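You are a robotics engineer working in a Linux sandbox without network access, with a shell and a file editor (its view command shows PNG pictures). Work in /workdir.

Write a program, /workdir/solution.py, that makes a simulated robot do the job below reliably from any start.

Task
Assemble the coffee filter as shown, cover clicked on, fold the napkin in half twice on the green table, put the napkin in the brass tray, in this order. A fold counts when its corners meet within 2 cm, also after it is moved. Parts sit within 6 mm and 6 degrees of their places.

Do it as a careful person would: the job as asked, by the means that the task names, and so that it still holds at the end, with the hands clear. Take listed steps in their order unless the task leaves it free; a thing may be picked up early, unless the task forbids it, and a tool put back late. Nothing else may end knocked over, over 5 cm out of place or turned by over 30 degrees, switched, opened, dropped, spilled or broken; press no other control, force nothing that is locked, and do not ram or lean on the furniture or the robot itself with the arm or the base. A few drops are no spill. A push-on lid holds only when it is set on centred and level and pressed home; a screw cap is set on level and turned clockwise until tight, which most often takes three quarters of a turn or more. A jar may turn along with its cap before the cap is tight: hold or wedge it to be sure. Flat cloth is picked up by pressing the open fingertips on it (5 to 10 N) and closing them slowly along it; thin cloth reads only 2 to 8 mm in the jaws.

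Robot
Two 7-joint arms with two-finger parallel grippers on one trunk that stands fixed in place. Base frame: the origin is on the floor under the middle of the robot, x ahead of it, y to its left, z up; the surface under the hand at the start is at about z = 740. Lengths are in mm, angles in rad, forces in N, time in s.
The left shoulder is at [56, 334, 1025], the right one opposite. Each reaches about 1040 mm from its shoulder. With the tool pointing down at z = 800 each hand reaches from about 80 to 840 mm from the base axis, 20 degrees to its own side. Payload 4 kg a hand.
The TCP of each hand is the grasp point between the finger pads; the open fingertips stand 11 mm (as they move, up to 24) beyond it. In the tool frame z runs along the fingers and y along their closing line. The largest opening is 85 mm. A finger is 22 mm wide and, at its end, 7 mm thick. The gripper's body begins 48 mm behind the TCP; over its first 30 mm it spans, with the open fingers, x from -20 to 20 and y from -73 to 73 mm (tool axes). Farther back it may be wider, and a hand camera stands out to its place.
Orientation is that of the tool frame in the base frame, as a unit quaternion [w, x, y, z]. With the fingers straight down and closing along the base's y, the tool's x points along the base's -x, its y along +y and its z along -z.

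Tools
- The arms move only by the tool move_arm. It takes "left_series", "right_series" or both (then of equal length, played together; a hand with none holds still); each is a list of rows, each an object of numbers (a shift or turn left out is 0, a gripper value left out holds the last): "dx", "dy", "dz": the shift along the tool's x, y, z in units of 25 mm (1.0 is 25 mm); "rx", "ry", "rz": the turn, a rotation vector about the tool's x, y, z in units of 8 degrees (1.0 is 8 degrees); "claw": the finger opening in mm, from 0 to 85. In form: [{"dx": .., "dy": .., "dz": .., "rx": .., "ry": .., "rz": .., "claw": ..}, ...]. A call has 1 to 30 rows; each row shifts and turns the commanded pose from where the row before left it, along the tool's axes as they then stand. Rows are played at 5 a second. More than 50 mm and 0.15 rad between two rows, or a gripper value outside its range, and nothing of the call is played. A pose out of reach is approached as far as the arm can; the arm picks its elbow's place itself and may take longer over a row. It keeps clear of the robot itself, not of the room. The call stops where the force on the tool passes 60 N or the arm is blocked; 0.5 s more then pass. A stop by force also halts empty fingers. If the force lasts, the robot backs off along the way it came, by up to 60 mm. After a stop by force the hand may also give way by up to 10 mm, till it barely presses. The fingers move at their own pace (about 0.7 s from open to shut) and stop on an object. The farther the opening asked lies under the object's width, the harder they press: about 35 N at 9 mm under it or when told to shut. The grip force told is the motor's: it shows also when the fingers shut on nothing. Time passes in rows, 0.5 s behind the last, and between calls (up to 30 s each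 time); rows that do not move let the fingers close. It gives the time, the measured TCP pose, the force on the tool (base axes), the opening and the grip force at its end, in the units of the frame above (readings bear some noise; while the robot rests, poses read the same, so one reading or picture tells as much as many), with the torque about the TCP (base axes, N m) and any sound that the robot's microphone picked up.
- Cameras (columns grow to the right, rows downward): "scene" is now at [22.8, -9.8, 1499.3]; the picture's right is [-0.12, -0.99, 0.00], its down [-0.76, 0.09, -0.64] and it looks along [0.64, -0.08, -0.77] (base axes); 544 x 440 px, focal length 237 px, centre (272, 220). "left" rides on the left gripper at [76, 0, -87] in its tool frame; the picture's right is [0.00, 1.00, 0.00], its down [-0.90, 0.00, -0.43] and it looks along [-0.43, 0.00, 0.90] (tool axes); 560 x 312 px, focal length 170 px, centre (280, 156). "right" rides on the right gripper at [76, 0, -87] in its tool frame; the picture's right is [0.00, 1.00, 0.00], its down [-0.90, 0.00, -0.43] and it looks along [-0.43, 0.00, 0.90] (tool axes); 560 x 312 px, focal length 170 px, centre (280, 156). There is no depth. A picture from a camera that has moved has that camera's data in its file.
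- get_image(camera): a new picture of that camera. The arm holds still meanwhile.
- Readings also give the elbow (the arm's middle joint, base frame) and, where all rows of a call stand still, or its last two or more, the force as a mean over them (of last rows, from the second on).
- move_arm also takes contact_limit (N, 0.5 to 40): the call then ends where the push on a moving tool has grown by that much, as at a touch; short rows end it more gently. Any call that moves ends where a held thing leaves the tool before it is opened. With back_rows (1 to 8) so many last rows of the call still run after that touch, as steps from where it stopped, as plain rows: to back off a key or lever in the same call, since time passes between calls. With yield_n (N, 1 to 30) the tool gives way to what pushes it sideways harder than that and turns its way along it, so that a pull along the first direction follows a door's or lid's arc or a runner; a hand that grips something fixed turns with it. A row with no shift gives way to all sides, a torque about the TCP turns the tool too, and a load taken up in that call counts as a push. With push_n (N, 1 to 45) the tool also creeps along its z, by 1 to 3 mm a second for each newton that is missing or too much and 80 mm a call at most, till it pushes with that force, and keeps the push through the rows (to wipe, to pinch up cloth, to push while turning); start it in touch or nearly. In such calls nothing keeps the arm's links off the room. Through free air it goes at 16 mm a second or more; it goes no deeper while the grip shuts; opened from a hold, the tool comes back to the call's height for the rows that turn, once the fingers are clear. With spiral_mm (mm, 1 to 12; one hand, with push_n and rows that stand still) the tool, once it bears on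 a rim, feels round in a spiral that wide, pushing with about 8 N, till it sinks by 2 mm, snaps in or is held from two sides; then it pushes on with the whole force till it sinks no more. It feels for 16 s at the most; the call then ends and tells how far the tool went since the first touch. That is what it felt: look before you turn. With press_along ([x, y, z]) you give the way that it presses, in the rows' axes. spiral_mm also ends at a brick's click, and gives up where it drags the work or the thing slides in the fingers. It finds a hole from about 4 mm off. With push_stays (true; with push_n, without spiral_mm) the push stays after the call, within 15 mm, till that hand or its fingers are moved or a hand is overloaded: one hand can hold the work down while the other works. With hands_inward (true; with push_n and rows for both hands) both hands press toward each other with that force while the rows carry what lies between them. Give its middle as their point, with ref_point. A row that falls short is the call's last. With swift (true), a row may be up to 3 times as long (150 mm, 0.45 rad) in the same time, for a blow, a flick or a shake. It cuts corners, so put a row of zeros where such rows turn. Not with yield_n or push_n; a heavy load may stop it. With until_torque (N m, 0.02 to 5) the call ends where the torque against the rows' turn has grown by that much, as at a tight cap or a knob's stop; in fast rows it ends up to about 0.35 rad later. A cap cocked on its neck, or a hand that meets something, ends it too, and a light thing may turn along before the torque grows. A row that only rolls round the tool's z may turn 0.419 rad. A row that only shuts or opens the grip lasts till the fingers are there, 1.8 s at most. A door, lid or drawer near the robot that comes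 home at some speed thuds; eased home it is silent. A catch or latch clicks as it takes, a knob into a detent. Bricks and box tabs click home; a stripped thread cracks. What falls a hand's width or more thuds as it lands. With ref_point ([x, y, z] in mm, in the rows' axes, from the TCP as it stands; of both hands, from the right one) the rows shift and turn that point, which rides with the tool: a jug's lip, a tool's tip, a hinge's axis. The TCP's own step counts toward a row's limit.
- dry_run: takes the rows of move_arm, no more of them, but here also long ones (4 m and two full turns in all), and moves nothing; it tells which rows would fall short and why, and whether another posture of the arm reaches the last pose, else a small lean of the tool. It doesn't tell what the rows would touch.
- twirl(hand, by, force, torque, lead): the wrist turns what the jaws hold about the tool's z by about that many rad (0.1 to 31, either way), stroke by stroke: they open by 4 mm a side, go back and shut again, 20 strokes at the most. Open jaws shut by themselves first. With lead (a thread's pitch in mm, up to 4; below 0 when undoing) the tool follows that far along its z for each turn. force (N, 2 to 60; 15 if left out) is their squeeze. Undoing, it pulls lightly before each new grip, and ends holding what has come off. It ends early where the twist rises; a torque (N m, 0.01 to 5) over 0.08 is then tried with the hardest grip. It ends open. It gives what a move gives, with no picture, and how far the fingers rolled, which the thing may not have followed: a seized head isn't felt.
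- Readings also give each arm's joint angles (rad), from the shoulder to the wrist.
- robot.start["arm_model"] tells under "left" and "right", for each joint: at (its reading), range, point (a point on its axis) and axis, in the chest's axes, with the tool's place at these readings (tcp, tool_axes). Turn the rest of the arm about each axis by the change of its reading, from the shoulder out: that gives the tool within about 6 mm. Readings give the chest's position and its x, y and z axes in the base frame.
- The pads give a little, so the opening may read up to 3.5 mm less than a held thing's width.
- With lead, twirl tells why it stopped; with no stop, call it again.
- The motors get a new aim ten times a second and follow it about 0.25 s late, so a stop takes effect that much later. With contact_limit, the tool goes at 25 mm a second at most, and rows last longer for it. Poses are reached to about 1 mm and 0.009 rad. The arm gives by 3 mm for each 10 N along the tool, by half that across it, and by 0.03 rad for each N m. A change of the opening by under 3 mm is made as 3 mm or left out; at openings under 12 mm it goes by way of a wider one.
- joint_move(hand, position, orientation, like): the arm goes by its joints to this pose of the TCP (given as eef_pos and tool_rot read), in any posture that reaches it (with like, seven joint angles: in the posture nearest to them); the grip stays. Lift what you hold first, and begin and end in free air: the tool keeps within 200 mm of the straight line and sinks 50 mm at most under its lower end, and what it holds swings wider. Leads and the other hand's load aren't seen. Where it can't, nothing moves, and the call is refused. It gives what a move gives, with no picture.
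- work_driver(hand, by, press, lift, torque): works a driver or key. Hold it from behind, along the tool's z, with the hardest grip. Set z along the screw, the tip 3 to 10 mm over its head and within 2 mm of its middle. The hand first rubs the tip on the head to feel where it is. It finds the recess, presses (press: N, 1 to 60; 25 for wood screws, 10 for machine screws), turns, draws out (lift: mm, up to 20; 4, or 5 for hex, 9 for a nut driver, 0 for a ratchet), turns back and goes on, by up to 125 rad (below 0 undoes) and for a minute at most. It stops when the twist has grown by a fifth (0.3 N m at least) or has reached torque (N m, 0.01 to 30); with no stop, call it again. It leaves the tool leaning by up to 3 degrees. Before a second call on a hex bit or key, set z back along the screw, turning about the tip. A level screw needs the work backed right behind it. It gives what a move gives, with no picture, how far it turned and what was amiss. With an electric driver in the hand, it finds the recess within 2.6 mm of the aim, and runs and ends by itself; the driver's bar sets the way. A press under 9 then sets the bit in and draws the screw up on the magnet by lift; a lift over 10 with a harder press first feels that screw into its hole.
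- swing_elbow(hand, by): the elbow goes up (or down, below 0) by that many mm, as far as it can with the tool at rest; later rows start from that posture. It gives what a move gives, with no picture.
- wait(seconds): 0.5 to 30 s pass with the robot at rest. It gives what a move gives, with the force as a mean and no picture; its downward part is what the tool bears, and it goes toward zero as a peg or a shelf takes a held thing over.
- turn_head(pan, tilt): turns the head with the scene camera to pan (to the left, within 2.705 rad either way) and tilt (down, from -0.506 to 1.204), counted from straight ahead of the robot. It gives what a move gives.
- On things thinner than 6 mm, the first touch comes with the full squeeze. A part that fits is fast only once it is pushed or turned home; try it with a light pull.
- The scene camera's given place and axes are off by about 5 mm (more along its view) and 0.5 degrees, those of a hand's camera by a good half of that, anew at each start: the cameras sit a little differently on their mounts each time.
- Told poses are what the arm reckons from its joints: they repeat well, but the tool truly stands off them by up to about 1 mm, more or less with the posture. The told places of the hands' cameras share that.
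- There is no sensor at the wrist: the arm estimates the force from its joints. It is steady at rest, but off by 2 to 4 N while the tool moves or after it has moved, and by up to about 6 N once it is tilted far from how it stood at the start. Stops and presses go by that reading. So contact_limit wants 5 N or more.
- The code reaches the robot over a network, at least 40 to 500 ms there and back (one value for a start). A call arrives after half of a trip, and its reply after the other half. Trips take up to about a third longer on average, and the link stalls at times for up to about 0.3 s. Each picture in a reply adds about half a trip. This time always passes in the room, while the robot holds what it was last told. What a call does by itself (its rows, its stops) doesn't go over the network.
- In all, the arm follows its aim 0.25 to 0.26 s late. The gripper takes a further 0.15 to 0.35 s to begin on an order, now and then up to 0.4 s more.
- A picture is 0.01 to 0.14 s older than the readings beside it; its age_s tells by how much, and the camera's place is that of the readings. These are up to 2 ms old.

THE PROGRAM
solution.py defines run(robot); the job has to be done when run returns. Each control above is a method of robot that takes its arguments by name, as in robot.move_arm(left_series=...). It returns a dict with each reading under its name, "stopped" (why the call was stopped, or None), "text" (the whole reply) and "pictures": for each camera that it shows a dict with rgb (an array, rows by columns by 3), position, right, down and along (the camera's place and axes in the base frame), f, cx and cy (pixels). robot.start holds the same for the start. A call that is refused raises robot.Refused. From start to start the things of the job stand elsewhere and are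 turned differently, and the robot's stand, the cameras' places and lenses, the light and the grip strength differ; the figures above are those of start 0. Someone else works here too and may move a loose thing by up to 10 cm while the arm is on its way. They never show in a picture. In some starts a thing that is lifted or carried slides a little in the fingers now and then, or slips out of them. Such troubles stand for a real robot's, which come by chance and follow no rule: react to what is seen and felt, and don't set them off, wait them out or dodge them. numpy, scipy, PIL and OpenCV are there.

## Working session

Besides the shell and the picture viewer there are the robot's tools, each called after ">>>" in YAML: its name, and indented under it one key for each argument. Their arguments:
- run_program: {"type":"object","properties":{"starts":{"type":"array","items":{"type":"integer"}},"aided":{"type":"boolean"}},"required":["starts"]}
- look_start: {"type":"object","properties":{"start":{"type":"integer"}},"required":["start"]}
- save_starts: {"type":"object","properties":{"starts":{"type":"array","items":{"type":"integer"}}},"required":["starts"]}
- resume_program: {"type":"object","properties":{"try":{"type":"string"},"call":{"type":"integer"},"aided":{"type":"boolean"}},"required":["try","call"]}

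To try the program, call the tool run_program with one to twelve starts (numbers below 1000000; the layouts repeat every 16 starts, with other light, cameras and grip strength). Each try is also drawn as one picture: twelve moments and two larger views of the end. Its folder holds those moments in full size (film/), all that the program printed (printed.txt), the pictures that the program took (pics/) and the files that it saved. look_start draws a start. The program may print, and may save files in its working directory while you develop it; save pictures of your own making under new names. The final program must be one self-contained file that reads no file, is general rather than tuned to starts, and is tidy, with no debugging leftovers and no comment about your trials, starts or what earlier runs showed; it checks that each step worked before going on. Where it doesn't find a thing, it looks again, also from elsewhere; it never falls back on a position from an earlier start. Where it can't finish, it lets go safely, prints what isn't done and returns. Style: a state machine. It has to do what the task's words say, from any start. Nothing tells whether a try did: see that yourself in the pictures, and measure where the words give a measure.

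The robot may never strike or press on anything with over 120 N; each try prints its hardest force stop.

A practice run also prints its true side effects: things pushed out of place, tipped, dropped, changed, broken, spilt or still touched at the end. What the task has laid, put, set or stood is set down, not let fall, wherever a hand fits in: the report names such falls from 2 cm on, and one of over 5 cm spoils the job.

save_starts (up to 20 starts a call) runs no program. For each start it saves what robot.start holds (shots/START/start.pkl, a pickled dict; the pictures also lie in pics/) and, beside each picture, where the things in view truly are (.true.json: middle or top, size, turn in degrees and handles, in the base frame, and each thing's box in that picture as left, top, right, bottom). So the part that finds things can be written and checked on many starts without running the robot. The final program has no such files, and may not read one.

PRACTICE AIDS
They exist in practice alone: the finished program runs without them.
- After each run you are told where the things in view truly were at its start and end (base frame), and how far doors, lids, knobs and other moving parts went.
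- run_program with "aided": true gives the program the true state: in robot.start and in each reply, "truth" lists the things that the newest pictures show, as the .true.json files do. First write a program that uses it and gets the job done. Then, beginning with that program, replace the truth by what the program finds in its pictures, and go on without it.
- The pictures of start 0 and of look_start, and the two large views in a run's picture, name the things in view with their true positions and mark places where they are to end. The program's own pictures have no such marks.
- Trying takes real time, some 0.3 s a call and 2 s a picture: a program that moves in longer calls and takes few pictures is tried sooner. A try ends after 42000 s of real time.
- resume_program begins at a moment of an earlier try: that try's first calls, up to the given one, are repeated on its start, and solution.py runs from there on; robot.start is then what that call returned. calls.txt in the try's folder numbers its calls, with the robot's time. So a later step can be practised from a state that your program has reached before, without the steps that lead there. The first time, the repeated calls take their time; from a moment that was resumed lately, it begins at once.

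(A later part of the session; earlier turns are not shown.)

>>> run_program:
  starts: [5008,5009,5010,5011,5012,5013,5014,5015,5016,5017,5018,5019]

```text
start 5008: the program ran to its end; ended at 476 s after 207 calls; force stops 0; side effects: none; picture: runs/071_start5008/film.png
truly, at the start (base frame, mm): drip saucer middle [560.0, 142.0, 746.0], turned -93.0 degrees; filter pot middle [783.0, 162.0, 770.0], turned 178.0 degrees; coffee chamber middle [506.0, 315.0, 773.0], turned 84.0 degrees; plunger middle [662.0, 160.0, 756.0], turned -167.0 degrees; filter cover middle [599.0, 378.0, 752.0], turned -34.0 degrees; napkin middle [642.0, -95.0, 740.0], its own corners [[468.0, 85.0, 741.0], [465.0, -259.0, 741.0], [807.0, -268.0, 741.0], [810.0, 75.0, 741.0]], 100% lying open; green table top [713.0, -100.0, 740.0], turned -90.0 degrees; tray top [635.0, -484.0, 744.0], turned -67.0 degrees; brass tray middle [635.0, -484.0, 751.0], turned -67.0 degrees
truly, at the end (base frame, mm): drip saucer middle [560.0, 142.0, 746.0], turned -93.0 degrees; filter pot middle [563.0, 144.0, 773.0], turned -178.0 degrees; coffee chamber middle [562.0, 144.0, 828.0], turned 87.0 degrees; filter cover middle [562.0, 144.0, 865.0], turned -34.0 degrees; napkin middle [631.0, -490.0, 749.0], its own corners [[529.0, -425.0, 746.0], [530.0, -449.0, 745.0], [540.0, -430.0, 745.0], [534.0, -432.0, 746.0]], 27% lying open; green table top [713.0, -100.0, 740.0], turned -90.0 degrees; tray top [635.0, -484.0, 744.0], turned -67.0 degrees; brass tray middle [635.0, -484.0, 751.0], turned -67.0 degrees
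fetch_part: the hand met something at the pot
grip_pack: a layer of the napkin was left behind
The filter is assembled, and the napkin lies folded in the tray.

start 5009: the program ran to its end; ended at 343 s after 172 calls; force stops 0; side effects: none; picture: runs/071_start5009/film.png
truly, at the start (base frame, mm): drip saucer middle [500.0, 452.0, 746.0], turned -81.0 degrees; filter pot middle [516.0, 212.0, 770.0], turned 29.0 degrees; coffee chamber middle [422.0, 184.0, 773.0], turned 107.0 degrees; plunger middle [626.0, 241.0, 756.0], turned 11.0 degrees; filter cover middle [482.0, 338.0, 752.0], turned -74.0 degrees; napkin middle [467.0, -63.0, 740.0], its own corners [[297.0, 121.0, 741.0], [287.0, -222.0, 741.0], [628.0, -239.0, 741.0], [638.0, 104.0, 741.0]], 100% lying open; green table top [612.0, -50.0, 740.0], turned -90.0 degrees; tray top [539.0, -443.0, 744.0], turned -86.0 degrees; leaflet middle [793.0, 295.0, 873.0], turned -96.0 degrees; coffee beaker middle [780.0, -300.0, 775.0], turned 90.0 degrees; brass tray middle [539.0, -443.0, 751.0], turned -86.0 degrees
truly, at the end (base frame, mm): drip saucer middle [500.0, 452.0, 746.0], turned -81.0 degrees; filter pot middle [502.0, 454.0, 773.0], turned 29.0 degrees; coffee chamber middle [502.0, 453.0, 828.0], turned 107.0 degrees; filter cover middle [502.0, 453.0, 865.0], turned -74.0 degrees; napkin middle [540.0, -441.0, 752.0], its own corners [[463.0, -531.0, 746.0], [473.0, -527.0, 745.0], [464.0, -523.0, 745.0], [466.0, -523.0, 746.0]], 25% lying open; green table top [612.0, -50.0, 740.0], turned -90.0 degrees; tray top [539.0, -443.0, 744.0], turned -86.0 degrees; brass tray middle [539.0, -443.0, 751.0], turned -86.0 degrees; cooling bowl middle [770.0,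 -420.0, 759.0], turned 90.0 degrees
The filter is assembled, and the napkin lies folded in the tray.

start 5010: the program ran to its end; ended at 324 s after 196 calls; force stops 0; side effects: none; picture: runs/071_start5010/film.png
truly, at the start (base frame, mm): drip saucer middle [510.0, 274.0, 746.0], turned -9.0 degrees; filter pot middle [613.0, 517.0, 770.0], turned 45.0 degrees; coffee chamber middle [335.0, 543.0, 773.0], turned -177.0 degrees; plunger middle [393.0, 302.0, 756.0], turned -38.0 degrees; filter cover middle [289.0, 309.0, 752.0], turned 14.0 degrees; napkin middle [460.0, 23.0, 740.0], its own corners [[280.0, 197.0, 741.0], [289.0, -147.0, 741.0], [631.0, -145.0, 741.0], [622.0, 198.0, 741.0]], 100% lying open; green table top [562.0, 50.0, 740.0], turned -90.0 degrees; tray top [393.0, -332.0, 744.0], turned -97.0 degrees; brass tray middle [393.0, -332.0, 751.0], turned -97.0 degrees; leaflet middle [785.0, 298.0, 873.0], turned -91.0 degrees
truly, at the end (base frame, mm): drip saucer middle [511.0, 274.0, 746.0], turned -9.0 degrees; filter pot middle [513.0, 276.0, 773.0], turned 15.0 degrees; coffee chamber middle [513.0, 276.0, 828.0], turned 174.0 degrees; filter cover middle [513.0, 276.0, 865.0], turned 9.0 degrees; napkin middle [398.0, -333.0, 748.0], its own corners [[305.0, -402.0, 749.0], [304.0, -397.0, 745.0], [302.0, -396.0, 745.0], [305.0, -392.0, 746.0]], 27% lying open; green table top [562.0, 50.0, 740.0], turned -90.0 degrees; tray top [393.0, -332.0, 744.0], turned -97.0 degrees; brass tray middle [393.0, -332.0, 751.0], turned -97.0 degrees; cooling bowl middle [720.0, -320.0, 759.0], turned 90.0 degrees
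stack_part: it slipped from the fingers
fetch_part: the cover is not where it was
The filter is assembled, and the napkin lies folded in the tray.

start 5011: the program ran to its end; ended at 317 s after 165 calls; force stops 0; side effects: none; picture: runs/071_start5011/film.png
truly, at the start (base frame, mm): drip saucer middle [575.0, 332.0, 746.0], turned 73.0 degrees; filter pot middle [495.0, 528.0, 770.0], turned -80.0 degrees; coffee chamber middle [699.0, 471.0, 773.0], turned -148.0 degrees; plunger middle [458.0, 310.0, 756.0], turned 103.0 degrees; filter cover middle [742.0, 297.0, 752.0], turned -177.0 degrees; napkin middle [619.0, 37.0, 740.0], its own corners [[452.0, 223.0, 741.0], [437.0, -120.0, 741.0], [778.0, -141.0, 741.0], [793.0, 202.0, 741.0]], 100% lying open; green table top [762.0, 50.0, 740.0], turned -90.0 degrees; tray top [597.0, -323.0, 744.0], turned -61.0 degrees
truly, at the end (base frame, mm): drip saucer middle [575.0, 332.0, 746.0], turned 73.0 degrees; filter pot middle [578.0, 333.0, 773.0], turned -80.0 degrees; coffee chamber middle [578.0, 333.0, 828.0], turned -148.0 degrees; filter cover middle [578.0, 333.0, 865.0], turned -177.0 degrees; napkin middle [601.0, -322.0, 750.0], its own corners [[490.0, -285.0, 746.0], [495.0, -289.0, 745.0], [497.0, -281.0, 745.0], [498.0, -285.0, 746.0]], 27% lying open; green table top [762.0, 50.0, 740.0], turned -90.0 degrees; tray top [597.0, -323.0, 744.0], turned -61.0 degrees; brass tray middle [597.0, -323.0, 751.0], turned -61.0 degrees
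The filter is assembled, and the napkin lies folded in the tray.

start 5012: the program ran to its end; ended at 320 s after 165 calls; force stops 0; side effects: none; picture: runs/071_start5012/film.png
truly, at the start (base frame, mm): drip saucer middle [728.0, 240.0, 746.0], turned 15.0 degrees; filter pot middle [697.0, 350.0, 770.0], turned 158.0 degrees; coffee chamber middle [605.0, 407.0, 773.0], turned -55.0 degrees; plunger middle [426.0, 239.0, 756.0], turned 177.0 degrees; filter cover middle [528.0, 292.0, 752.0], turned -119.0 degrees; napkin middle [609.0, -9.0, 740.0], its own corners [[456.0, 189.0, 741.0], [415.0, -152.0, 741.0], [754.0, -199.0, 741.0], [794.0, 141.0, 741.0]], 100% lying open; green table top [712.0, 0.0, 740.0], turned -90.0 degrees; tray top [607.0, -335.0, 744.0], turned -88.0 degrees; brass tray middle [607.0, -335.0, 751.0], turned -88.0 degrees
truly, at the end (base frame, mm): drip saucer middle [728.0, 240.0, 746.0], turned 15.0 degrees; filter pot middle [730.0, 238.0, 773.0], turned 128.0 degrees; coffee chamber middle [731.0, 237.0, 828.0], turned -56.0 degrees; filter cover middle [731.0, 237.0, 865.0], turned -119.0 degrees; napkin middle [606.0, -340.0, 748.0], its own corners [[528.0, -252.0, 745.0], [528.0, -261.0, 745.0], [531.0, -256.0, 745.0], [534.0, -254.0, 745.0]], 26% lying open; green table top [712.0, 0.0, 740.0], turned -90.0 degrees; tray top [607.0, -335.0, 744.0], turned -88.0 degrees; brass tray middle [607.0, -335.0, 751.0], turned -88.0 degrees
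The filter is assembled, and the napkin lies folded in the tray.

start 5013: the program ran to its end; ended at 185 s after 78 calls; force stops 0; side effects: none; picture: runs/071_start5013/film.png
truly, at the start (base frame, mm): drip saucer middle [714.0, 286.0, 746.0], turned -125.0 degrees; filter pot middle [552.0, 267.0, 770.0], turned -129.0 degrees; coffee chamber middle [763.0, 389.0, 773.0], turned 90.0 degrees; plunger middle [546.0, 520.0, 756.0], turned 163.0 degrees; filter cover middle [564.0, 377.0, 752.0], turned -5.0 degrees; napkin middle [679.0, -12.0, 740.0], its own corners [[493.0, 155.0, 741.0], [515.0, -188.0, 741.0], [856.0, -172.0, 741.0], [834.0, 170.0, 744.0]], 100% lying open; green table top [763.0, 0.0, 740.0], turned -90.0 degrees; tray top [686.0, -401.0, 744.0], turned -76.0 degrees; brass tray middle [686.0, -401.0, 751.0], turned -76.0 degrees
truly, at the end (base frame, mm): drip saucer middle [714.0, 286.0, 746.0], turned -125.0 degrees; filter pot middle [552.0, 267.0, 770.0], turned -129.0 degrees; coffee chamber middle [763.0, 389.0, 773.0], turned 90.0 degrees; filter cover middle [564.0, 377.0, 752.0], turned -5.0 degrees; napkin middle [679.0, -12.0, 740.0], its own corners [[493.0, 155.0, 741.0], [515.0, -188.0, 741.0], [856.0, -172.0, 741.0], [834.0, 170.0, 744.0]], 100% lying open; green table top [763.0, 0.0, 740.0], turned -90.0 degrees; tray top [686.0, -401.0, 744.0], turned -76.0 degrees; brass tray middle [686.0, -401.0, 751.0], turned -76.0 degrees; coffee beaker middle [930.0, -250.0, 775.0], turned 90.0 degrees
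survey: the table's edge was not found
survey: the table's edge was not found
survey: the table's edge was not found
survey: the table's edge was not found
survey: the table's edge was not found
survey: the table's edge was not found
survey: the table's edge was not found
Not done: the pot is not in its place; the chamber is not in its place; the plunger is not in its place; the cover is not in its place; the cover is not clicked on; the napkin has 0 of its 2 folds; the napkin is not seen lying folded in the tray

start 5014: the program ran to its end; ended at 364 s after 176 calls; force stops 0; side effects: none; picture: runs/071_start5014/film.png
truly, at the start (base frame, mm): drip saucer middle [481.0, 364.0, 746.0], turned -122.0 degrees; filter pot middle [501.0, 481.0, 770.0], turned -120.0 degrees; coffee chamber middle [355.0, 574.0, 773.0], turned -152.0 degrees; plunger middle [338.0, 322.0, 756.0], turned 61.0 degrees; filter cover middle [356.0, 462.0, 752.0], turned 78.0 degrees; napkin middle [458.0, 66.0, 740.0], its own corners [[314.0, 271.0, 741.0], [258.0, -68.0, 741.0], [594.0, -130.0, 741.0], [650.0, 209.0, 741.0]], 100% lying open; green table top [562.0, 50.0, 740.0], turned -90.0 degrees; tray top [428.0, -334.0, 744.0], turned -98.0 degrees; leaflet middle [756.0, 290.0, 873.0], turned -93.0 degrees
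truly, at the end (base frame, mm): drip saucer middle [481.0, 364.0, 746.0], turned -122.0 degrees; filter pot middle [484.0, 364.0, 773.0], turned -140.0 degrees; coffee chamber middle [483.0, 364.0, 828.0], turned -153.0 degrees; filter cover middle [483.0, 364.0, 865.0], turned 78.0 degrees; napkin middle [432.0, -333.0, 748.0], its own corners [[337.0, -403.0, 747.0], [339.0, -396.0, 745.0], [336.0, -395.0, 746.0], [340.0, -395.0, 747.0]], 27% lying open; green table top [562.0, 50.0, 740.0], turned -90.0 degrees; tray top [428.0, -334.0, 744.0], turned -98.0 degrees; brass tray middle [428.0, -334.0, 751.0], turned -98.0 degrees; cooling bowl middle [720.0, -320.0, 759.0], turned 90.0 degrees
fetch_part: the pot is not in the fingers
The filter is assembled, and the napkin lies folded in the tray.

start 5015: the program ran to its end; ended at 339 s after 174 calls; force stops 0; side effects: none; picture: runs/071_start5015/film.png
truly, at the start (base frame, mm): drip saucer middle [467.0, 344.0, 746.0], turned -108.0 degrees; filter pot middle [318.0, 387.0, 770.0], turned 122.0 degrees; coffee chamber middle [621.0, 333.0, 773.0], turned -146.0 degrees; plunger middle [429.0, 522.0, 756.0], turned 36.0 degrees; filter cover middle [625.0, 448.0, 752.0], turned 146.0 degrees; napkin middle [457.0, 80.0, 740.0], its own corners [[304.0, 277.0, 741.0], [264.0, -64.0, 741.0], [602.0, -110.0, 741.0], [642.0, 231.0, 741.0]], 100% lying open; green table top [612.0, 100.0, 740.0], turned -90.0 degrees; tray top [561.0, -249.0, 744.0], turned -92.0 degrees; brass tray middle [561.0, -249.0, 751.0], turned -92.0 degrees
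truly, at the end (base frame, mm): drip saucer middle [467.0, 344.0, 746.0], turned -108.0 degrees; filter pot middle [468.0, 346.0, 773.0], turned 121.0 degrees; coffee chamber middle [467.0, 346.0, 828.0], turned -146.0 degrees; filter cover middle [467.0, 346.0, 865.0], turned 146.0 degrees; napkin middle [561.0, -248.0, 752.0], its own corners [[476.0, -329.0, 746.0], [483.0, -325.0, 745.0], [478.0, -323.0, 745.0], [477.0, -320.0, 745.0]], 24% lying open; green table top [612.0, 100.0, 740.0], turned -90.0 degrees; tray top [561.0, -249.0, 744.0], turned -92.0 degrees; brass tray middle [561.0, -249.0, 751.0], turned -92.0 degrees
The filter is assembled, and the napkin lies folded in the tray.

start 5016: the program ran to its end; ended at 283 s after 178 calls; force stops 0; side effects: none; picture: runs/071_start5016/film.png
truly, at the start (base frame, mm): drip saucer middle [408.0, 538.0, 746.0], turned 16.0 degrees; filter pot middle [551.0, 476.0, 770.0], turned -14.0 degrees; coffee chamber middle [522.0, 564.0, 773.0], turned -9.0 degrees; plunger middle [649.0, 348.0, 756.0], turned 141.0 degrees; filter cover middle [500.0, 387.0, 752.0], turned -179.0 degrees; napkin middle [522.0, 90.0, 740.0], its own corners [[325.0, 243.0, 741.0], [370.0, -97.0, 741.0], [710.0, -58.0, 741.0], [664.0, 282.0, 741.0]], 100% lying open; green table top [662.0, 100.0, 740.0], turned -90.0 degrees; tray top [510.0, -293.0, 744.0], turned -114.0 degrees; leaflet middle [847.0, 449.0, 873.0], turned -94.0 degrees
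truly, at the end (base frame, mm): drip saucer middle [408.0, 538.0, 746.0], turned 16.0 degrees; filter pot middle [411.0, 538.0, 773.0], turned -13.0 degrees; coffee chamber middle [411.0, 537.0, 828.0], turned -9.0 degrees; filter cover middle [411.0, 537.0, 865.0], turned -178.0 degrees; napkin middle [514.0, -297.0, 752.0], its own corners [[406.0, -342.0, 746.0], [412.0, -336.0, 745.0], [408.0, -332.0, 745.0], [410.0, -333.0, 746.0]], 26% lying open; green table top [662.0, 100.0, 740.0], turned -90.0 degrees; tray top [510.0, -293.0, 744.0], turned -114.0 degrees; brass tray middle [510.0, -293.0, 751.0], turned -114.0 degrees
fetch_part: the cover is not in the fingers
The filter is assembled, and the napkin lies folded in the tray.

start 5017: the program ran to its end; ended at 219 s after 100 calls; force stops 0; side effects: none; picture: runs/071_start5017/film.png
truly, at the start (base frame, mm): drip saucer middle [650.0, 302.0, 746.0], turned 10.0 degrees; filter pot middle [634.0, 467.0, 770.0], turned 102.0 degrees; coffee chamber middle [385.0, 354.0, 773.0], turned 152.0 degrees; plunger middle [542.0, 271.0, 756.0], turned -29.0 degrees; filter cover middle [418.0, 506.0, 752.0], turned -131.0 degrees; napkin middle [555.0, 23.0, 740.0], its own corners [[371.0, 192.0, 741.0], [389.0, -150.0, 741.0], [730.0, -139.0, 741.0], [712.0, 203.0, 741.0]], 100% lying open; green table top [662.0, 50.0, 740.0], turned -90.0 degrees; tray top [460.0, -294.0, 744.0], turned -91.0 degrees; brass tray middle [460.0, -294.0, 751.0], turned -91.0 degrees; leaflet middle [832.0, 348.0, 873.0], turned -89.0 degrees
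truly, at the end (base frame, mm): drip saucer middle [650.0, 302.0, 746.0], turned 10.0 degrees; filter pot middle [634.0, 467.0, 770.0], turned 102.0 degrees; coffee chamber middle [385.0, 354.0, 773.0], turned 152.0 degrees; plunger middle [542.0, 271.0, 756.0], turned -29.0 degrees; filter cover middle [418.0, 506.0, 752.0], turned -131.0 degrees; napkin middle [555.0, 23.0, 740.0], its own corners [[371.0, 192.0, 741.0], [389.0, -150.0, 741.0], [730.0, -139.0, 741.0], [712.0, 203.0, 741.0]], 100% lying open; green table top [662.0, 50.0, 740.0], turned -90.0 degrees; tray top [460.0, -294.0, 744.0], turned -91.0 degrees; brass tray middle [460.0, -294.0, 751.0], turned -91.0 degrees
take_stock: the chamber was not found
take_stock: the chamber was not found
take_stock: the chamber was not found
take_stock: the chamber was not found
take_stock: the chamber was not found
take_stock: the chamber was not found
take_stock: the chamber was not found
Not done: the pot is not in its place; the chamber is not in its place; the plunger is not in its place; the cover is not in its place; the cover is not clicked on; the napkin has 0 of its 2 folds; the napkin is not seen lying folded in the tray

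start 5018: the program ran to its end; ended at 296 s after 165 calls; force stops 0; side effects: none; picture: runs/071_start5018/film.png
truly, at the start (base frame, mm): drip saucer middle [602.0, 379.0, 746.0], turned 86.0 degrees; filter pot middle [432.0, 490.0, 770.0], turned -51.0 degrees; coffee chamber middle [543.0, 503.0, 773.0], turned -120.0 degrees; plunger middle [452.0, 400.0, 756.0], turned -156.0 degrees; filter cover middle [714.0, 449.0, 752.0], turned -106.0 degrees; napkin middle [552.0, 73.0, 740.0], its own corners [[391.0, 265.0, 741.0], [365.0, -78.0, 741.0], [705.0, -110.0, 741.0], [731.0, 232.0, 741.0]], 100% lying open; green table top [712.0, 100.0, 740.0], turned -90.0 degrees; tray top [611.0, -293.0, 744.0], turned -112.0 degrees
truly, at the end (base frame, mm): drip saucer middle [602.0, 379.0, 746.0], turned 86.0 degrees; filter pot middle [605.0, 379.0, 773.0], turned -51.0 degrees; coffee chamber middle [605.0, 379.0, 828.0], turned -120.0 degrees; filter cover middle [605.0, 379.0, 865.0], turned -106.0 degrees; napkin middle [616.0, -295.0, 752.0], its own corners [[508.0, -340.0, 745.0], [517.0, -340.0, 745.0], [512.0, -328.0, 745.0], [514.0, -333.0, 745.0]], 26% lying open; green table top [712.0, 100.0, 740.0], turned -90.0 degrees; tray top [611.0, -293.0, 744.0], turned -112.0 degrees; brass tray middle [611.0, -293.0, 751.0], turned -112.0 degrees
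The filter is assembled, and the napkin lies folded in the tray.

start 5019: the program ran to its end; ended at 307 s after 166 calls; force stops 0; side effects: none; picture: runs/071_start5019/film.png
truly, at the start (base frame, mm): drip saucer middle [534.0, 221.0, 746.0], turned -116.0 degrees; filter pot middle [665.0, 299.0, 770.0], turned 152.0 degrees; coffee chamber middle [536.0, 413.0, 773.0], turned -111.0 degrees; plunger middle [376.0, 403.0, 756.0], turned 156.0 degrees; filter cover middle [481.0, 330.0, 752.0], turned 94.0 degrees; napkin middle [532.0, -62.0, 740.0], its own corners [[359.0, 118.0, 741.0], [355.0, -225.0, 741.0], [696.0, -236.0, 741.0], [701.0, 107.0, 741.0]], 100% lying open; green table top [663.0, -50.0, 740.0], turned -90.0 degrees; tray top [555.0, -386.0, 744.0], turned -105.0 degrees
truly, at the end (base frame, mm): drip saucer middle [534.0, 221.0, 746.0], turned -116.0 degrees; filter pot middle [534.0, 222.0, 773.0], turned 141.0 degrees; coffee chamber middle [533.0, 221.0, 828.0], turned -111.0 degrees; filter cover middle [533.0, 221.0, 865.0], turned 94.0 degrees; napkin middle [551.0, -386.0, 748.0], its own corners [[454.0, -444.0, 752.0], [453.0, -443.0, 745.0], [450.0, -440.0, 746.0], [455.0, -437.0, 748.0]], 27% lying open; green table top [663.0, -50.0, 740.0], turned -90.0 degrees; tray top [555.0, -386.0, 744.0], turned -105.0 degrees; brass tray middle [555.0, -386.0, 751.0], turned -105.0 degrees
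The filter is assembled, and the napkin lies folded in the tray.
```

```bash
cd /workdir
cat src/30_find.py src/40_room.py; ls runs/071_start5013 runs/071_start5013/pics | head -40
```

```text
# ---------------------------------------------------------------- finding things

# radius and rim: size and height of the circle seen from above; step: the height of a lower edge, if there is one;
# grip: the TCP's height over the foot when it is held; width: at that grip;
# seat: the foot's height in the finished filter
Part = namedtuple('Part', 'name radius rim step height grip width seat')
SAUCER = Part('saucer', 43.5, 12, None, 12, None, None, 0)
POT = Part('pot', 26.7, 60, 49, 60, 48, 54, 3)
CHAMBER = Part('chamber', 26.4, 66, 8, 66, 52, 54, 55)
PLUNGER = Part('plunger', 23.2, 2.5, None, 32, 44, 12, 87)
COVER = Part('cover', 28.5, 9, None, 25, 38, 16, 113)
FALLEN = Part('tube on its side', 29, 27, None, 54, None, 54, None)
PARTS = (SAUCER, POT, CHAMBER, PLUNGER, COVER)


def ring(inner, outer, cell):
    size = int(outer / cell) + 1
    distance = cell * np.hypot(*np.mgrid[-size:size + 1, -size:size + 1])
    kernel = ramp(distance, inner - cell / 2, inner + cell / 2) * ramp(distance, outer + cell / 2, outer - cell / 2)
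    return (kernel / kernel.sum()).astype(np.float32)


def likeness(view, part, chart):
    """How much the colours at each place of a chart are those of this part, and how well that place is seen."""
    red, blue, light = np.moveaxis(view.sample(view.tints, chart.points), -1, 0)
    brass = ramp(blue, -0.3, -0.6) * ramp(red, 0.2, 0.35) * ramp(red, 1.0, 0.8)
    other = ramp(red, 0.06, 0.14)
    own = brass if part is SAUCER else other * ramp(red, 0.8, 0.6) * (1 - brass)

    def mean(image, inner, outer):
        return cv2.filter2D(np.float32(image), -1, ring(inner, outer, chart.cell), borderType=cv2.BORDER_REPLICATE)

    score = mean(own, 28 if part is SAUCER else -9, part.radius - 2) * mean(own, part.radius - 7, part.radius - 1)
    score *= ramp(mean(1 - (brass if part is SAUCER else other), part.radius + 2, part.radius + 7), 0.1, 0.85)
    if part is not SAUCER:
        dark = mean(ramp(light, -0.45, -0.9), -9, part.radius - 3)
        higher = view.sample(view.tints[..., 2], chart.points + (COVER.height - 3 - part.rim) * Z * (part is COVER))
        knob = ramp(mean(higher, 12, 20) - mean(higher, -9, 5), 0.25, 0.7)
        score *= {CHAMBER: 0.2 + 0.8 * dark, COVER: 0.3 + 0.7 * knob}.get(part, 1 - 0.8 * dark)
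    steepness = (view.place[2] - TABLE) / norm(chart.points - view.place)
    return score, ramp(mean(view.sample(view.clear, chart.points), -9, part.radius + 5), 0.9, 1) * steepness ** 3


def likely_places(views, part, centre, half):
    """The places with this part's colours: how likely each is, its rim's middle and how well each view shows it."""
    chart = Chart(centre, half + part.radius, 3, part.rim)
    scores, weights = np.swapaxes([likeness(view, part, chart) for view in views], 0, 1)
    score = (scores * weights).sum(0) / (0.08 + weights.sum(0))
    return [(score[i, j], chart.points[i, j], weights[:, i, j])
            for i, j in np.argwhere((score == ndimage.maximum_filter(score, 11)) & (score > 0.2))]


def apart(place, others):
    return all(norm(flat(place - other)) > 48 for other in others)


def find_parts(views, parts, centre, half, taken=()):
    """Where these parts stand, away from the places taken; those that are not seen are left out."""
    offers = []
    for part in parts:
        for score, rim, weights in likely_places(views, part, centre, half):
            rims = [fit_rim(view, rim, part.radius, 4)[1] if weight else 0 for view, weight in zip(views, weights)]
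            offers.append((score ** 0.5 * np.average(rims, weights=weights), part, at(rim, 0)))
    found = {}
    for merit, part, place in sorted(offers, key=lambda offer: -offer[0]):
        if merit > 0.45 and part not in found and apart(place, [*taken, *found.values()]):
            found[part] = place
    return found


def find_fallen(views, part, centre, half, taken):
    """Where this tube may lie on its side, away from the places taken."""
    places = [place for _, place, _ in likely_places(views, FALLEN, centre, half) if apart(place, taken)]
    fits = [fit_lying(views, part, place) for place in places]
    middle, _, strength = max(fits, key=lambda fit: fit[2], default=(None, 0, 0))
    log('fallen', middle, strength)
    return at(middle, 0) if strength > 0.5 and apart(middle, taken) else None


def edge_strength(view, points, across):
    """How clearly an edge or a thin bright line runs along each row of points; across leads off it."""
    pixel = norm(points.reshape(-1, 3).mean(0) - view.place) / view.focal
    inner, on, outer = (view.sample(view.levels, points + k * pixel * across) for k in (-1.3, 0, 1.3))
    tint = np.abs((outer - inner)[..., 0] - (outer - inner)[..., 1])
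    ridge = np.maximum(2 * on - inner - outer, 0)[..., 1]
    seen = view.sample(view.clear, points)
    strength = np.tanh(2 * (np.abs(outer - inner)[..., 1] + 3 * tint + ridge))
    return (strength * seen).sum(-1) / np.maximum(seen.sum(-1), 0.42 * len(across))


def spokes(first, second, arc=360, count=72):
    """Directions on an arc (degrees) around the first axis, toward the second and away from it."""
    angles = np.radians(np.linspace(-arc / 2, arc / 2, count, endpoint=False) + arc / count / 2)
    return np.outer(np.cos(angles), first) + np.outer(np.sin(angles), second)


def rim_strength(view, centres, radius, axes=np.eye(3), arc=360):
    """How clearly the picture shows circles with these centres."""
    outward = spokes(axes[:, 0], axes[:, 1], arc)
    return edge_strength(view, centres[..., None, :] + radius * outward, outward)


def fit_rim(view, centre, radius, span=6.0):
    """The centre of the level circle that the picture shows near this one, and how clear it is."""
    for cell in (span / 10, span / 40):
        centres = Chart(centre, 10 * cell, cell, centre[2] - TABLE).points
        strength = rim_strength(view, centres, radius)
        centre = centres[np.unravel_index(np.argmax(strength), strength.shape)]
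    return centre, strength.max()


def fit_held(view, part, foot, upright):
    """Where the held part's foot is and how far it has tipped (degrees), starting from the expected foot and axes."""
    best = np.zeros(3)
    coarse = np.arange(-12, 13, 1.5), np.arange(-33, 4, 1.5), np.arange(-16, 17, 4)
    fine = np.linspace(-1.6, 1.6, 9), np.linspace(-1.6, 1.6, 9), np.linspace(-2.4, 2.4, 5)
    for asides, ups, tips in (coarse, fine):
        slides = best[:2] + np.stack(np.meshgrid(asides, ups), -1).reshape(-1, 2)
        found = []
        for tip in best[2] + tips:
            axes = turn(view.hand.R[:, 1], tip) @ upright
            rims = foot + slides @ upright[:, ::2].T + part.rim * upright[:, 2]
            strength = rim_strength(view, rims, part.radius, axes)
            if part.step:
                lower = rim_strength(view, rims + (part.step - part.rim) * axes[:, 2], part.radius + 0.5, axes, 150)
                strength = (2 * strength + lower) / 3
            merit = strength - 0.1 * np.tanh(norm(slides * [2, 1]) / 20) - 0.1 * np.tanh(abs(tip) / 12)
            k = np.argmax(merit)
            found.append((merit[k], strength[k], *slides[k], tip))
        strength, *best = max(found)[1:]
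    return np.array(best), strength


def facing(view, middle, axis):
    """The direction across a lying part's axis that faces the camera, and the one at right angles to both."""
    front = view.place - middle
    front = unit(front - (front @ axis) * axis)
    return front, np.cross(axis, front)


def lying_strength(view, part, middles, axis):
    """How clearly the picture shows the outline of a tube that lies along axis with its middle at these points."""
    middle = middles.reshape(-1, 3).mean(0)
    front, side = facing(view, middle, axis)
    rise = part.radius / ((view.place - middle) @ front)
    flanks = [rise * front + sign * np.sqrt(1 - rise ** 2) * side for sign in (1, -1)]
    outline = [(part.radius * flank + s * part.height * axis, flank)
               for flank in flanks for s in np.linspace(-0.45, 0.45, 12)]
    outline += [(part.radius * spoke + end * part.height / 2 * axis, end * axis)
                for end in (1, -1) for spoke in spokes(front, side, 130, 12)]
    points, outward = map(np.array, zip(*outline))
    points = middles[..., None, :] + points
    green = ramp(np.abs(view.tints[..., 0]), 0.14, 0.06)
    contrast = view.sample(green, points + 4 * outward) - view.sample(green, points - 4 * outward)
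    return edge_strength(view, points, outward) + (contrast * view.sample(view.clear, points)).mean(-1) / 2


def fit_lying(views, part, near):
    """The middle of a tube that lies on its side near this place, the heading of its axis and how clear it is."""
    middle, angle = at(near, part.radius), 0
    for half, cell, turns in ((45, 3, np.arange(0, 180, 10)), (4, 0.8, np.arange(-9, 10, 1.5))):
        middles = Chart(middle, half, cell, part.radius).points
        strength = np.mean([[lying_strength(view, part, middles, turn(Z, angle + by) @ X) for by in turns]
                            for view in views], 0)
        k, *index = np.unravel_index(np.argmax(strength), strength.shape)
        middle, angle = middles[tuple(index)], angle + turns[k]
    return middle, angle, strength.max()


def step_strength(view, part, middle, up):
    """How clearly the lying tube shows its step where that would be if up led from its foot to its rim."""
    steps = middle + np.outer(part.step - part.height / 2 + np.linspace(-1.5, 1.5, 5), up)
    arc = part.radius * spokes(*facing(view, middle, up), 110, 24)
    return edge_strength(view, steps[:, None] + arc, np.tile(up, (len(arc), 1))).max()


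def edge_points(view, starts, way, length, inside):
    """Walking from each start along way: where the picture turns from one colour to the next, if it does."""
    steps = np.arange(0, length, 0.5)
    points = starts[:, None] + steps[:, None] * way
    found = []
    for line, tints, seen in zip(points, view.sample(view.tints, points), view.sample(view.clear, points)):
        ends = np.flatnonzero(~inside(tints))
        if len(ends) and 6 < ends[0] < len(steps) - 10 and seen[:ends[0] + 10].min() > 0.9:
            around = slice(max(ends[0] - 8, 0), ends[0] + 9)
            change = norm(np.gradient(tints[around] * [2, 1, 1], axis=0)) ** 2
            found.append(change @ line[around] / change.sum())
    return np.array(found).reshape(-1, 3)


def table_edge(views, x, ys):
    """The x of the table's near edge, looked for around x at these y."""
    starts = np.array([[x + 25, y, TABLE] for y in ys])
    points = np.concatenate([edge_points(view, starts, -X, 60, lambda tints: tints[:, 0] < 0.1) for view in views])
    return np.percentile(points[:, 0], 35) - 1.3 if len(points) >= 10 else None


def napkin_and_edge(view):
    """The middle of the napkin and the x of the table's near edge, roughly."""
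    chart = Chart([620, 0], 560, 4)
    cloth = cloth_mask(view, chart)
    if cloth.sum() * chart.cell ** 2 < 150 ** 2:
        return None
    green = (np.abs(view.sample(view.tints, chart.points, 1)[..., 0]) < 0.08).astype(np.uint8)
    top = largest((cv2.morphologyEx(green, cv2.MORPH_OPEN, disc(4)) > 0) | cloth)
    near = np.median(np.argmax(top, axis=0)[top.sum(0) > 15])
    return rectangle(cloth, chart)[0], chart.place([near, 0])[0]


def rectangle(mask, chart):
    """Middle, heading (within 45 degrees of x) and the two sides of the smallest rectangle around a mask."""
    if mask.sum() < 10:
        return None
    (x, y), sides, angle = cv2.minAreaRect(chart.points[mask][:, :2].astype(np.float32))
    quarters = int(np.round(angle / 90))
    return at([x, y], 0), angle - 90 * quarters, np.array(sides[::-1] if quarters % 2 else sides)


def find_tray(view, edge):
    """Middle and heading of the square that covers the most brass and the least table; a part of it may be hidden."""
    chart = Chart([edge + 250, -330], 400, 2, 14)
    red, blue, _ = np.moveaxis(view.sample(view.tints, chart.points, 0.2), -1, 0)
    brass = (blue < -0.35) & (red > 0.15) & (chart.points[..., 0] > edge)
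    evidence = np.float32(brass) - ((np.abs(red) < 0.1) & (blue > -0.2))
    middle, size = (len(evidence) - 1) / 2, int(TRAY / chart.cell) + 1
    options = []
    for angle in np.arange(-45, 45, 1.5):
        back = cv2.getRotationMatrix2D((middle, middle), angle, 1)
        score = cv2.blur(cv2.warpAffine(evidence, back, evidence.shape, flags=cv2.WARP_INVERSE_MAP), (size, size))
        row, column = np.argwhere(score > score.max() - 0.002).mean(0)
        options.append((score.max(), angle, *(back @ [column, row, 1])[::-1]))
    share, angle, *index = max(options)
    log('tray share', share)
    return (at(chart.place(index), 0), angle) if share > 0.3 else None


# ---------------------------------------------------------------- reach and room

def reach_margin(hand, poses, turning=True):
    """By how much the poses keep off the arm's limits: stretched, folded up, the wrist's ends of bend and of turn."""
    margin = np.inf
    for pose in poses:
        wrist = pose.p - 310 * pose.R[:, 2] - SHOULDER[hand]
        stretch = norm(wrist)
        forearm = np.arccos(np.clip((stretch ** 2 + 314 ** 2 - 421 ** 2) / (2 * 314 * stretch), -1, 1))
        bend = np.degrees(np.arccos(wrist @ pose.R[:, 2] / stretch) - forearm)
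        swing = (heading(pose.R[:, 0]) + 180 - heading(wrist)) % 360
        margin = min(margin, stretch - 250, 725 - stretch, 3 * (114 - bend))
        if turning:
            margin = min(margin, 2 * (148 - abs(swing - 180)))
    return margin


def within_reach(hand, pose):
    """The pose, drawn toward the shoulder as far as it takes to be easily reached."""
    wrist = pose.p - 310 * pose.R[:, 2] - SHOULDER[hand]
    excess = norm(wrist[:2]) - np.sqrt(max(695 ** 2 - wrist[2] ** 2, 0))
    return pose._replace(p=pose.p - max(excess, 0) * unit(flat(wrist)))


def hand_balls(claw):
    """Balls (x, y, z, radius in the tool's frame) that cover the gripper, its camera and the wrist."""
    half = [(0, claw / 2 + 4, tip_length(claw) - 9, 10), (0, claw / 2 + 9, -14, 13), (0, 0.3 * claw + 34, -40, 19),
            (0, 0.1 * claw + 42, -64, 23), (82, 28, -98, 23)]
    middle = [(0, 0, -80, 36), (0, 0, -125, 44), (0, 0, -185, 48), (0, 0, -250, 50),
              (82, 0, -98, 23), (50, 0, -125, 28)]
    return np.array(half + [(x, -y, z, r) for x, y, z, r in half] + middle)


def height_over_table(pose, claw):
    balls = hand_balls(claw)
    return (pose.p[2] + balls[:, :3] @ pose.R[2] - balls[:, 3]).min() - TABLE


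class Room:
    """What stands on the table, as upright cylinders, and the leaflet at its back as a leaning wall."""

    def __init__(self, edge):
        self.edge = edge
        self.things = {}

    def put(self, name, centres, radius, height):
        self.things[name] = [(centre[0], centre[1], radius, height) for centre in np.atleast_2d(centres)]

    def put_tray(self, centre, angle):
        along = np.linspace(-116, 116, 13)
        rim = [centre + turn(Z, angle + 90 * k) @ [116, s, 0] for k in range(4) for s in along]
        self.put('tray', rim, 8, 22)

    def gap(self, points, radii, ignore=()):
        """The least distance of these balls from the things on the table."""
        x, y, radius, height = np.array([c for name, each in self.things.items() if name not in ignore for c in each]
                                        + [(0, 0, 45, 900)]).T
        beside = np.hypot(points[:, :1] - x, points[:, 1:2] - y) - radius
        above = points[:, 2:] - TABLE - height
        apart = np.where((beside > 0) & (above > 0), np.hypot(beside, above), np.maximum(beside, above))
        return (apart.min(1) - radii).min()

    def clearance(self, poses, claw, ignore=(), load=()):
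        balls = np.array([*hand_balls(claw), *load])
        points = np.concatenate([pose.p + balls[:, :3] @ pose.R.T for pose in poses])
        radii = np.tile(balls[:, 3], len(poses))
        rise = points[:, 2] - TABLE
        back = max([self.edge + 415] + [x + radius + 8 for each in self.things.values() for x, y, radius, _ in each
                                        if abs(y - poses[-1].p[1]) < 60])
        wall = np.maximum(0.93 * (back + 0.35 * rise - points[:, 0]), rise - 270) - radii
        return min(self.gap(points, radii, ignore), wall.min())
runs/071_start5013:
calls.txt
film
film.png
pics
printed.txt
solution.py

runs/071_start5013/pics:
000_left.json
000_left.png
000_right.json
000_right.png
000_scene.json
000_scene.png
003_scene.json
003_scene.png
005_right.json
005_right.png
007_right.json
007_right.png
012_left.json
012_left.png
015_left.json
015_left.png
018_scene.json
018_scene.png
020_right.json
020_right.png
022_right.json
022_right.png
027_left.json
027_left.png
030_left.json
030_left.png
033_scene.json
033_scene.png
035_right.json
035_right.png
037_right.json
```

```bash
cd /workdir && cat src/50_job.py; cat dev/ld.py dev/mock.py dev/hook.py dev/dev.sh
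```

```text
# ---------------------------------------------------------------- the state machine

PARK = {'left': Pose(at([440, 560], 270), down(270), 85), 'right': Pose(at([430, -470], 270), down(270), 85)}
POSTURE = {'left': [-0.15, 0.38, 0.55, 1.55, -0.2, 1.26, -0.8],  # the joints' angles when parked
           'right': [-0.1, 0.25, 0.25, 1.7, -0.1, 1.2, 2.0]}
HEAD_POSES = ((0.0, 1.05), (0.0, 0.85), (0.3, 0.95), (-0.3, 0.95))


class Bench:
    """What the states share: the arms, the cameras and what is known of the table."""

    def __init__(self, robot):
        self.robot = robot
        self.arms = Arms(robot)
        self.mounts = {}
        self.head = None
        self.room = None
        self.napkin = None

    def look(self, camera):
        picture = self.robot.get_image(camera=camera)['pictures'][camera]
        hand = self.arms.pose(camera)._replace(claw=self.arms.opening(camera)) if camera in HANDS else None
        return View(camera, picture, self.mounts.get(camera, np.zeros(6)), hand)

    def look_around(self, find, what):
        """What find makes of the scene camera's picture; the head turns elsewhere till it finds something."""
        for pan, tilt in HEAD_POSES:
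            if self.head != (pan, tilt):
                self.robot.turn_head(pan=pan, tilt=tilt)
                self.head = (pan, tilt)
            view = self.look('scene')
            found = find(view)
            if found is not None:
                return found, view
        raise Trouble(f'the {what} was not found')

    def go(self, hand, goal, lowest=105, load=(), ignore=()):
        """Take a hand to goal, over the things in between, at the lowest height that clears them.

        load: balls that cover what it holds; with a load it goes slowly.
        """
        arms, pace = self.arms, 0.35 if load else 1
        arms.resync(hand)
        start = arms.aim[hand]
        claw = max(arms.opening(hand), goal.claw or 0)
        options = []
        for level in TABLE + np.arange(lowest, 300, 15):
            up, over = (raised(pose, max(level - pose.p[2], 0)) for pose in (start, goal))
            way = arms.route(hand, over, 16, up)
            room = self.room.clearance(way[:-1], claw, ignore, load)
            options.append((min(room, 14) + 3 * min(reach_margin(hand, way, turning=False), 0) - level / 100, up, over))
        _, up, over = max(options, key=lambda option: option[0])
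        if up.p[2] > start.p[2] + 1:
            arms.move(**{hand: [up]}, step=40 * pace)
        arms.travel(**{hand: over}, pace=pace)
        if over.p[2] > goal.p[2] + 1:
            arms.move(**{hand: [goal]}, step=40 * pace)

    def rise(self, hand, height):
        """Take a hand straight up to this height, if it is lower."""
        aim = self.arms.aim[hand]
        if aim.p[2] < TABLE + height - 1:
            self.arms.move(**{hand: [within_reach(hand, aim._replace(p=at(aim.p, height)))]})
        self.arms.resync(hand)

    def park(self, *hands):
        """Take the hands out of the way, with the elbows in their usual places."""
        for hand in hands:
            try:
                self.go(hand, PARK[hand])
            except OutOfReach:
                self.rise(hand, 250)
            self.arms.take_posture(hand, PARK[hand], POSTURE[hand])

    def survey(self):
        """Find the napkin and the table's edge, and calibrate the cameras on the napkin's pattern."""
        arms = self.arms
        self.mounts = {}
        for hand in HANDS:
            self.rise(hand, 200)
        with suppress(OutOfReach):
            arms.travel(**PARK)
        for hand in HANDS:
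            arms.take_posture(hand, PARK[hand], POSTURE[hand])
        (centre, edge), scene = self.look_around(napkin_and_edge, 'napkin')
        views = [scene]
        for dy in (-70, 50):
            arms.travel(right=within_reach('right', Pose(at(centre + [-45, dy, 0], 200), down(270))))
            views.append(self.look('right'))
        arms.travel(right=PARK['right'])
        for yaw in (90, 270):
            arms.travel(left=within_reach('left', Pose(at(centre + [-50, 20, 0], 200), down(yaw))))
            views.append(self.look('left'))
        mounts = calibrate(views, centre)
        edge = table_edge(views[1:], edge, centre[1] + np.arange(-400, 400, 10))
        log('calib', {k: np.round(v, 1).tolist() for k, v in mounts.items()})
        log('edge', edge, TRUTH['green table']['top'][0] - 352.5 if TRUTH else '')
        if edge is None:
            raise Trouble("the table's edge was not found")
        self.mounts, self.room, self.napkin = mounts, Room(edge), centre
        return self.take_stock
import glob, pickle, sys, time, numpy as np, cv2
np.set_printoptions(precision=1, suppress=True, linewidth=200)
exec(''.join(open(f).read() for f in sorted(glob.glob('/workdir/src/*.py'))))
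def hand_of(d):
    c = d['cam']
    if c == 'scene': return None
    w, x, y, z = d['last'][c + '_tool_rot']; return Pose(np.array(d['last'][c + '_eef_pos'], float), Rotation.from_quat([x, y, z, w]).as_matrix(), d['last'][c + '_grip_width'])
def mounts(run):
    import re
    l = [l for l in open(glob.glob(f'/workdir/runs/{run}/log.txt')[0]) if l.startswith('calib')]
    return {k: np.array(v) for k, v in eval(l[0][l[0].index('{'):]).items()} if l else {}
def load(f):
    d = pickle.load(open(f, 'rb')); v = View(d['cam'], d['pic'], d.get('mount', np.zeros(6)), hand_of(d)); v.truth = d['truth']; v.who = d.get('who'); v.last = d['last']; v.name = f.split('runs/')[-1][:-4]; return v
def views(run):
    vs = [load(f) for f in sorted(glob.glob(f'/workdir/runs/{run}/p[0-9]*.pkl'))]; m = mounts(run)
    for v in vs:
        if v.camera in m: v.remount(m[v.camera])
    return vs
NAME = dict(saucer='drip saucer', pot='filter pot', chamber='coffee chamber', plunger='plunger', cover='filter cover')
def runs(pat): return [r.split('/')[-1] for r in sorted(glob.glob('/workdir/runs/' + pat))]
def sheet(ims, cols, out='/tmp/s.png', names=None):
    ims = [np.ascontiguousarray(np.clip(i if i.ndim == 3 else np.dstack([i] * 3), 0, 255).astype('u1')[..., ::-1]) for i in ims]
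    h, w = max(i.shape[0] for i in ims), max(i.shape[1] for i in ims); ims = [np.pad(i, ((0, h - i.shape[0]), (0, w - i.shape[1]), (0, 0))) for i in ims]
    for i, n in zip(ims, names or []): cv2.putText(i, str(n), (2, 12), 0, .42, (0, 255, 255))
    while len(ims) % cols: ims.append(ims[0] * 0)
    cv2.imwrite(out, np.vstack([np.hstack(ims[i:i + cols]) for i in range(0, len(ims), cols)]))
"""python dev/mock.py RUN : smoke test of solution.py with a kinematic robot that replays RUN's nearest pictures"""
import glob, os, pickle, sys, numpy as np
from scipy.spatial.transform import Rotation as Rot
run = sys.argv[1]; recs = [pickle.load(open(f, 'rb')) for r in sys.argv[1:] for f in sorted(glob.glob(f'/workdir/runs/{r}/*.pkl'))]
recs = [d for d in recs if 'pic' in d]
os.makedirs('/tmp/mock', exist_ok=True); os.chdir('/tmp/mock')
class Robot:
    class Refused(Exception): pass
    def __init__(s):
        s.start = pickle.load(open(f'/workdir/shots/{int(run.split("start")[1]) % 16}/start.pkl', 'rb')); s.st = dict(s.start); s.st['stopped'] = None; s.st['text'] = ''; s.n = 0
    def turn_head(s, **k): return dict(s.st)
    def joint_move(s, hand, like, **k): s.st[hand + '_joint angles'] = like; return dict(s.st)
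    def wait(s, **k): return dict(s.st)
    def dry_run(s, **k): return dict(s.st, text='every row is in reach')
    def get_image(s, camera):
        c = [d for d in recs if d.get('cam', 'scene' if d['pic']['rgb'].shape[0] == 440 else 'x') == camera]
        if camera != 'scene':
            f = lambda d: np.linalg.norm(np.array(d['last'][camera + '_eef_pos']) - s.st[camera + '_eef_pos']) + 100 * (1 - abs(np.dot(d['last'][camera + '_tool_rot'], s.st[camera + '_tool_rot'])))
            c = [min(c, key=f)]
        return dict(s.st, pictures={camera: c[0]['pic']}, truth=list(c[0]['truth'].values()))
    def move_arm(s, **k):
        s.n += 1; assert s.n < 900
        for h in ('left', 'right'):
            rows = k.get(h + '_series')
            if not rows: continue
            assert len(rows) <= 30
            p = np.array(s.st[h + '_eef_pos'], float); w, x, y, z = s.st[h + '_tool_rot']; R = Rot.from_quat([x, y, z, w])
            for r in rows:
                t = np.array([r['dx'], r['dy'], r['dz']]) * 25; a = np.radians(8) * np.array([r['rx'], r['ry'], r['rz']]); assert np.linalg.norm(t) <= 50 and np.linalg.norm(a) <= .15, r
                p = p + R.apply(t); R = R * Rot.from_rotvec(a)
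                if 'claw' in r:
                    assert 0 <= r['claw'] <= 85; w0 = s.st[h + '_grip_width']; s.st[h + '_grip_width'] = r['claw'] or {78: 54, 36: 12, 40: 16}.get(round(w0), 2)
            x, y, z, w = R.as_quat(); s.st[h + '_eef_pos'] = np.round(p, 2).tolist(); s.st[h + '_tool_rot'] = [w, x, y, z]
        return dict(s.st, text='heard: snap' if 'push_n' in k else '', stopped='touch' if k.get('contact_limit', 10) < 10 else None)
g = {}; exec(compile(open('/workdir/solution.py').read(), 'solution.py', 'exec'), g); g['FilterStates'].seated = lambda *a: True; g['FilterStates'].still_held = lambda *a: 0; g['cloth_at_edge'] = lambda *a: False
if not os.environ.get('REAL'):
    g['fit_corner'] = lambda o, c, *a, **k: c; g['pinch_point'] = lambda o, m, w: m + 150 * w
g['run'](Robot())


# ---- dev only
import pickle as _pickle
_log = open('log.txt', 'w')
TRUTH = {}
import builtins
def log(*a): builtins.print(*a, file=_log, flush=True)
class Spy:
    def __init__(s, robot):
        s.r = robot; s.start = robot.start; s.Refused = robot.Refused; s.n = 0; s.last = robot.start; s.note(robot.start)
    def note(s, rep):
        for t in rep.get('truth') or []: TRUTH[t['name']] = t
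        if 'left_eef_pos' in rep: s.last = rep
    def __getattr__(s, name):
        f = getattr(s.r, name)
        def call(**kw):
            import sys
            fr = sys._getframe(1); who = []
            while fr and len(who) < 6: who.append(f'{fr.f_code.co_name}:{fr.f_lineno}'); fr = fr.f_back
            who = [w for w in who if w.split(':')[0] not in ('play', 'move', 'shift', 'claw', 'look', 'travel')][:2]
            rep = f(**kw); s.n += 1; s.note(rep)
            if name == 'get_image':
                _pickle.dump(dict(pic=rep['pictures'][kw['camera']], cam=kw['camera'], who=who, truth=dict(TRUTH), last={k: v for k, v in s.last.items() if k not in ('pictures', 'left', 'right', 'scene')}), open(f'p{s.n:03d}.pkl', 'wb'))
                cv2.imwrite(f'p{s.n:03d}.png', rep['pictures'][kw['camera']]['rgb'][..., ::-1]); log(f'#{s.n} PIC', kw['camera'], *who)
            else:
                hands = [h for h in HANDS if h + '_series' in kw]
                log(f'#{s.n}', name, rep.get('time'), *who, {k: v for k, v in kw.items() if 'series' not in k} or '', *[f"{h[0]} {rep[h + '_eef_pos']} F{rep[h + '_force']} w{rep[h + '_grip_width']} g{rep[h + '_grip_force']}" for h in hands if h + '_eef_pos' in rep])
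                for l in rep['text'].split('\n'):
                    if l and not l.startswith(('time', 'left_', 'right_', 'chest', 'head', 'left joints', 'right joints')): log('    |', l[:220])
            return rep
        return call
NAME = dict(saucer='drip saucer', pot='filter pot', chamber='coffee chamber', plunger='plunger', cover='filter cover')
def cmp(tag, part, p):
    t = TRUTH.get(NAME[part.name])
    log('CMP', tag, part.name, None if p is None else np.round(p[:2] - t['centre'][:2], 1) if t else np.round(p, 1), t and t['foot_top_z'], t and t['tilt'])
def held(part, pose):
    t = TRUTH.get(NAME[part.name])
    if t: log('HELD', part.name, np.round(pose.R.T @ (np.array(t['centre']) - pose.p), 1), t['tilt'])

def fmt(o): return ' | '.join(' '.join(str(int(round(x))) for x in q) for q in o)
def nap(job, corner=None, guess=None, points=None, angle=None, tray=False):
    import sys
    if 'napkin' not in TRUTH: return
    fr = sys._getframe(1); who = []
    while fr and len(who) < 5: who.append(f'{fr.f_code.co_name}:{fr.f_lineno}'); fr = fr.f_back
    O = np.array(TRUTH['napkin']['own_corners']); sp = int(max(norm(p - q) for p in O for q in O)); who = [w for w in who if not w.startswith(('check_hold', 'carry_end', 'corner_in', '<lambda>', 'look_around'))][0]
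    if points:
        c = O.mean(0); a = heading(O[2] + O[3] - O[0] - O[1]); log('NAP', who, 'pinch uv', fmt([((points[h] - c) @ turn(Z, a))[:2] for h in HANDS]), 'angle err %.1f' % (angle - a))
    elif tray:
        t = TRUTH['brass tray']; log('NAP END', fmt((O - at(t['centre'], 0)) @ turn(Z, (t['yaw'] + 45) % 90 - 45)), 'spread', sp, 'top', TRUTH['napkin']['top_z'] - 740)
    elif corner is not None:
        log('NAP', who, 'in seen frame', fmt((O - corner.p) @ corner.R), 'seen', fmt([corner.p[:2] - [job.room.edge, 0]]), 'ang %.0f' % heading(corner.R[:, 0]), 'vs guess', guess and fmt([((corner.p - guess.p) @ guess.R)[:2]]), 'spread', sp)
    else:
        log('NAP', who, 'w', [job.arms.opening(h) for h in HANDS], fmt(O - at([job.room.edge, 0], 0)), 'spread', sp)

RESUME = None
def dump(job, name):
    d = {k: v for k, v in job.__dict__.items() if k not in ('robot', 'arms', 'room') and not callable(v)}
    with np.printoptions(precision=6, suppress=True, threshold=9999):
        open(f'state_{job.robot.n:03d}_{name}.txt', 'w').write(repr(dict(name=name, d=d, aim=job.arms.aim, room=job.room and job.room.__dict__)))
def run(robot):
    import traceback, functools
    job = Job(Spy(robot))
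    def wrap(cls, f):
        @functools.wraps(f)
        def g(self): dump(self, f.__name__); return f(self)
        setattr(cls, f.__name__, g)
    if not hasattr(Job, 'wrapped'):
        Job.wrapped = True
        for n in 'take_stock find_napkin pinch_napkin lay_strip turn_strip grip_strip double_strip draw_pack grip_pack carry_pack'.split():
            if hasattr(NapkinStates, n): wrap(NapkinStates, getattr(NapkinStates, n))
    if RESUME:
        r = eval(RESUME, dict(globals(), array=np.array, float32=np.float32)); job.__dict__.update(r['d']); job.arms.aim = r['aim']
        job.room = Room(0); job.room.__dict__.update(r['room']); job.survey = getattr(job, r['name']); job.robot.get_image(camera='scene')
        exec(globals().get('AFTER', ''), globals(), dict(job=job))
    try: job.run()
    except Exception: log(traceback.format_exc()); print('CRASH', traceback.format_exc().strip().split('\n')[-1])
_print = builtins.print
def print(*a): _print(*a); log('PRINT', *a)
#!/bin/bash
cd /workdir; cat src/*.py dev/hook.py > solution.py; [ -n "$1" ] && cat dev/$1.py >> solution.py; python -m py_compile solution.py
```

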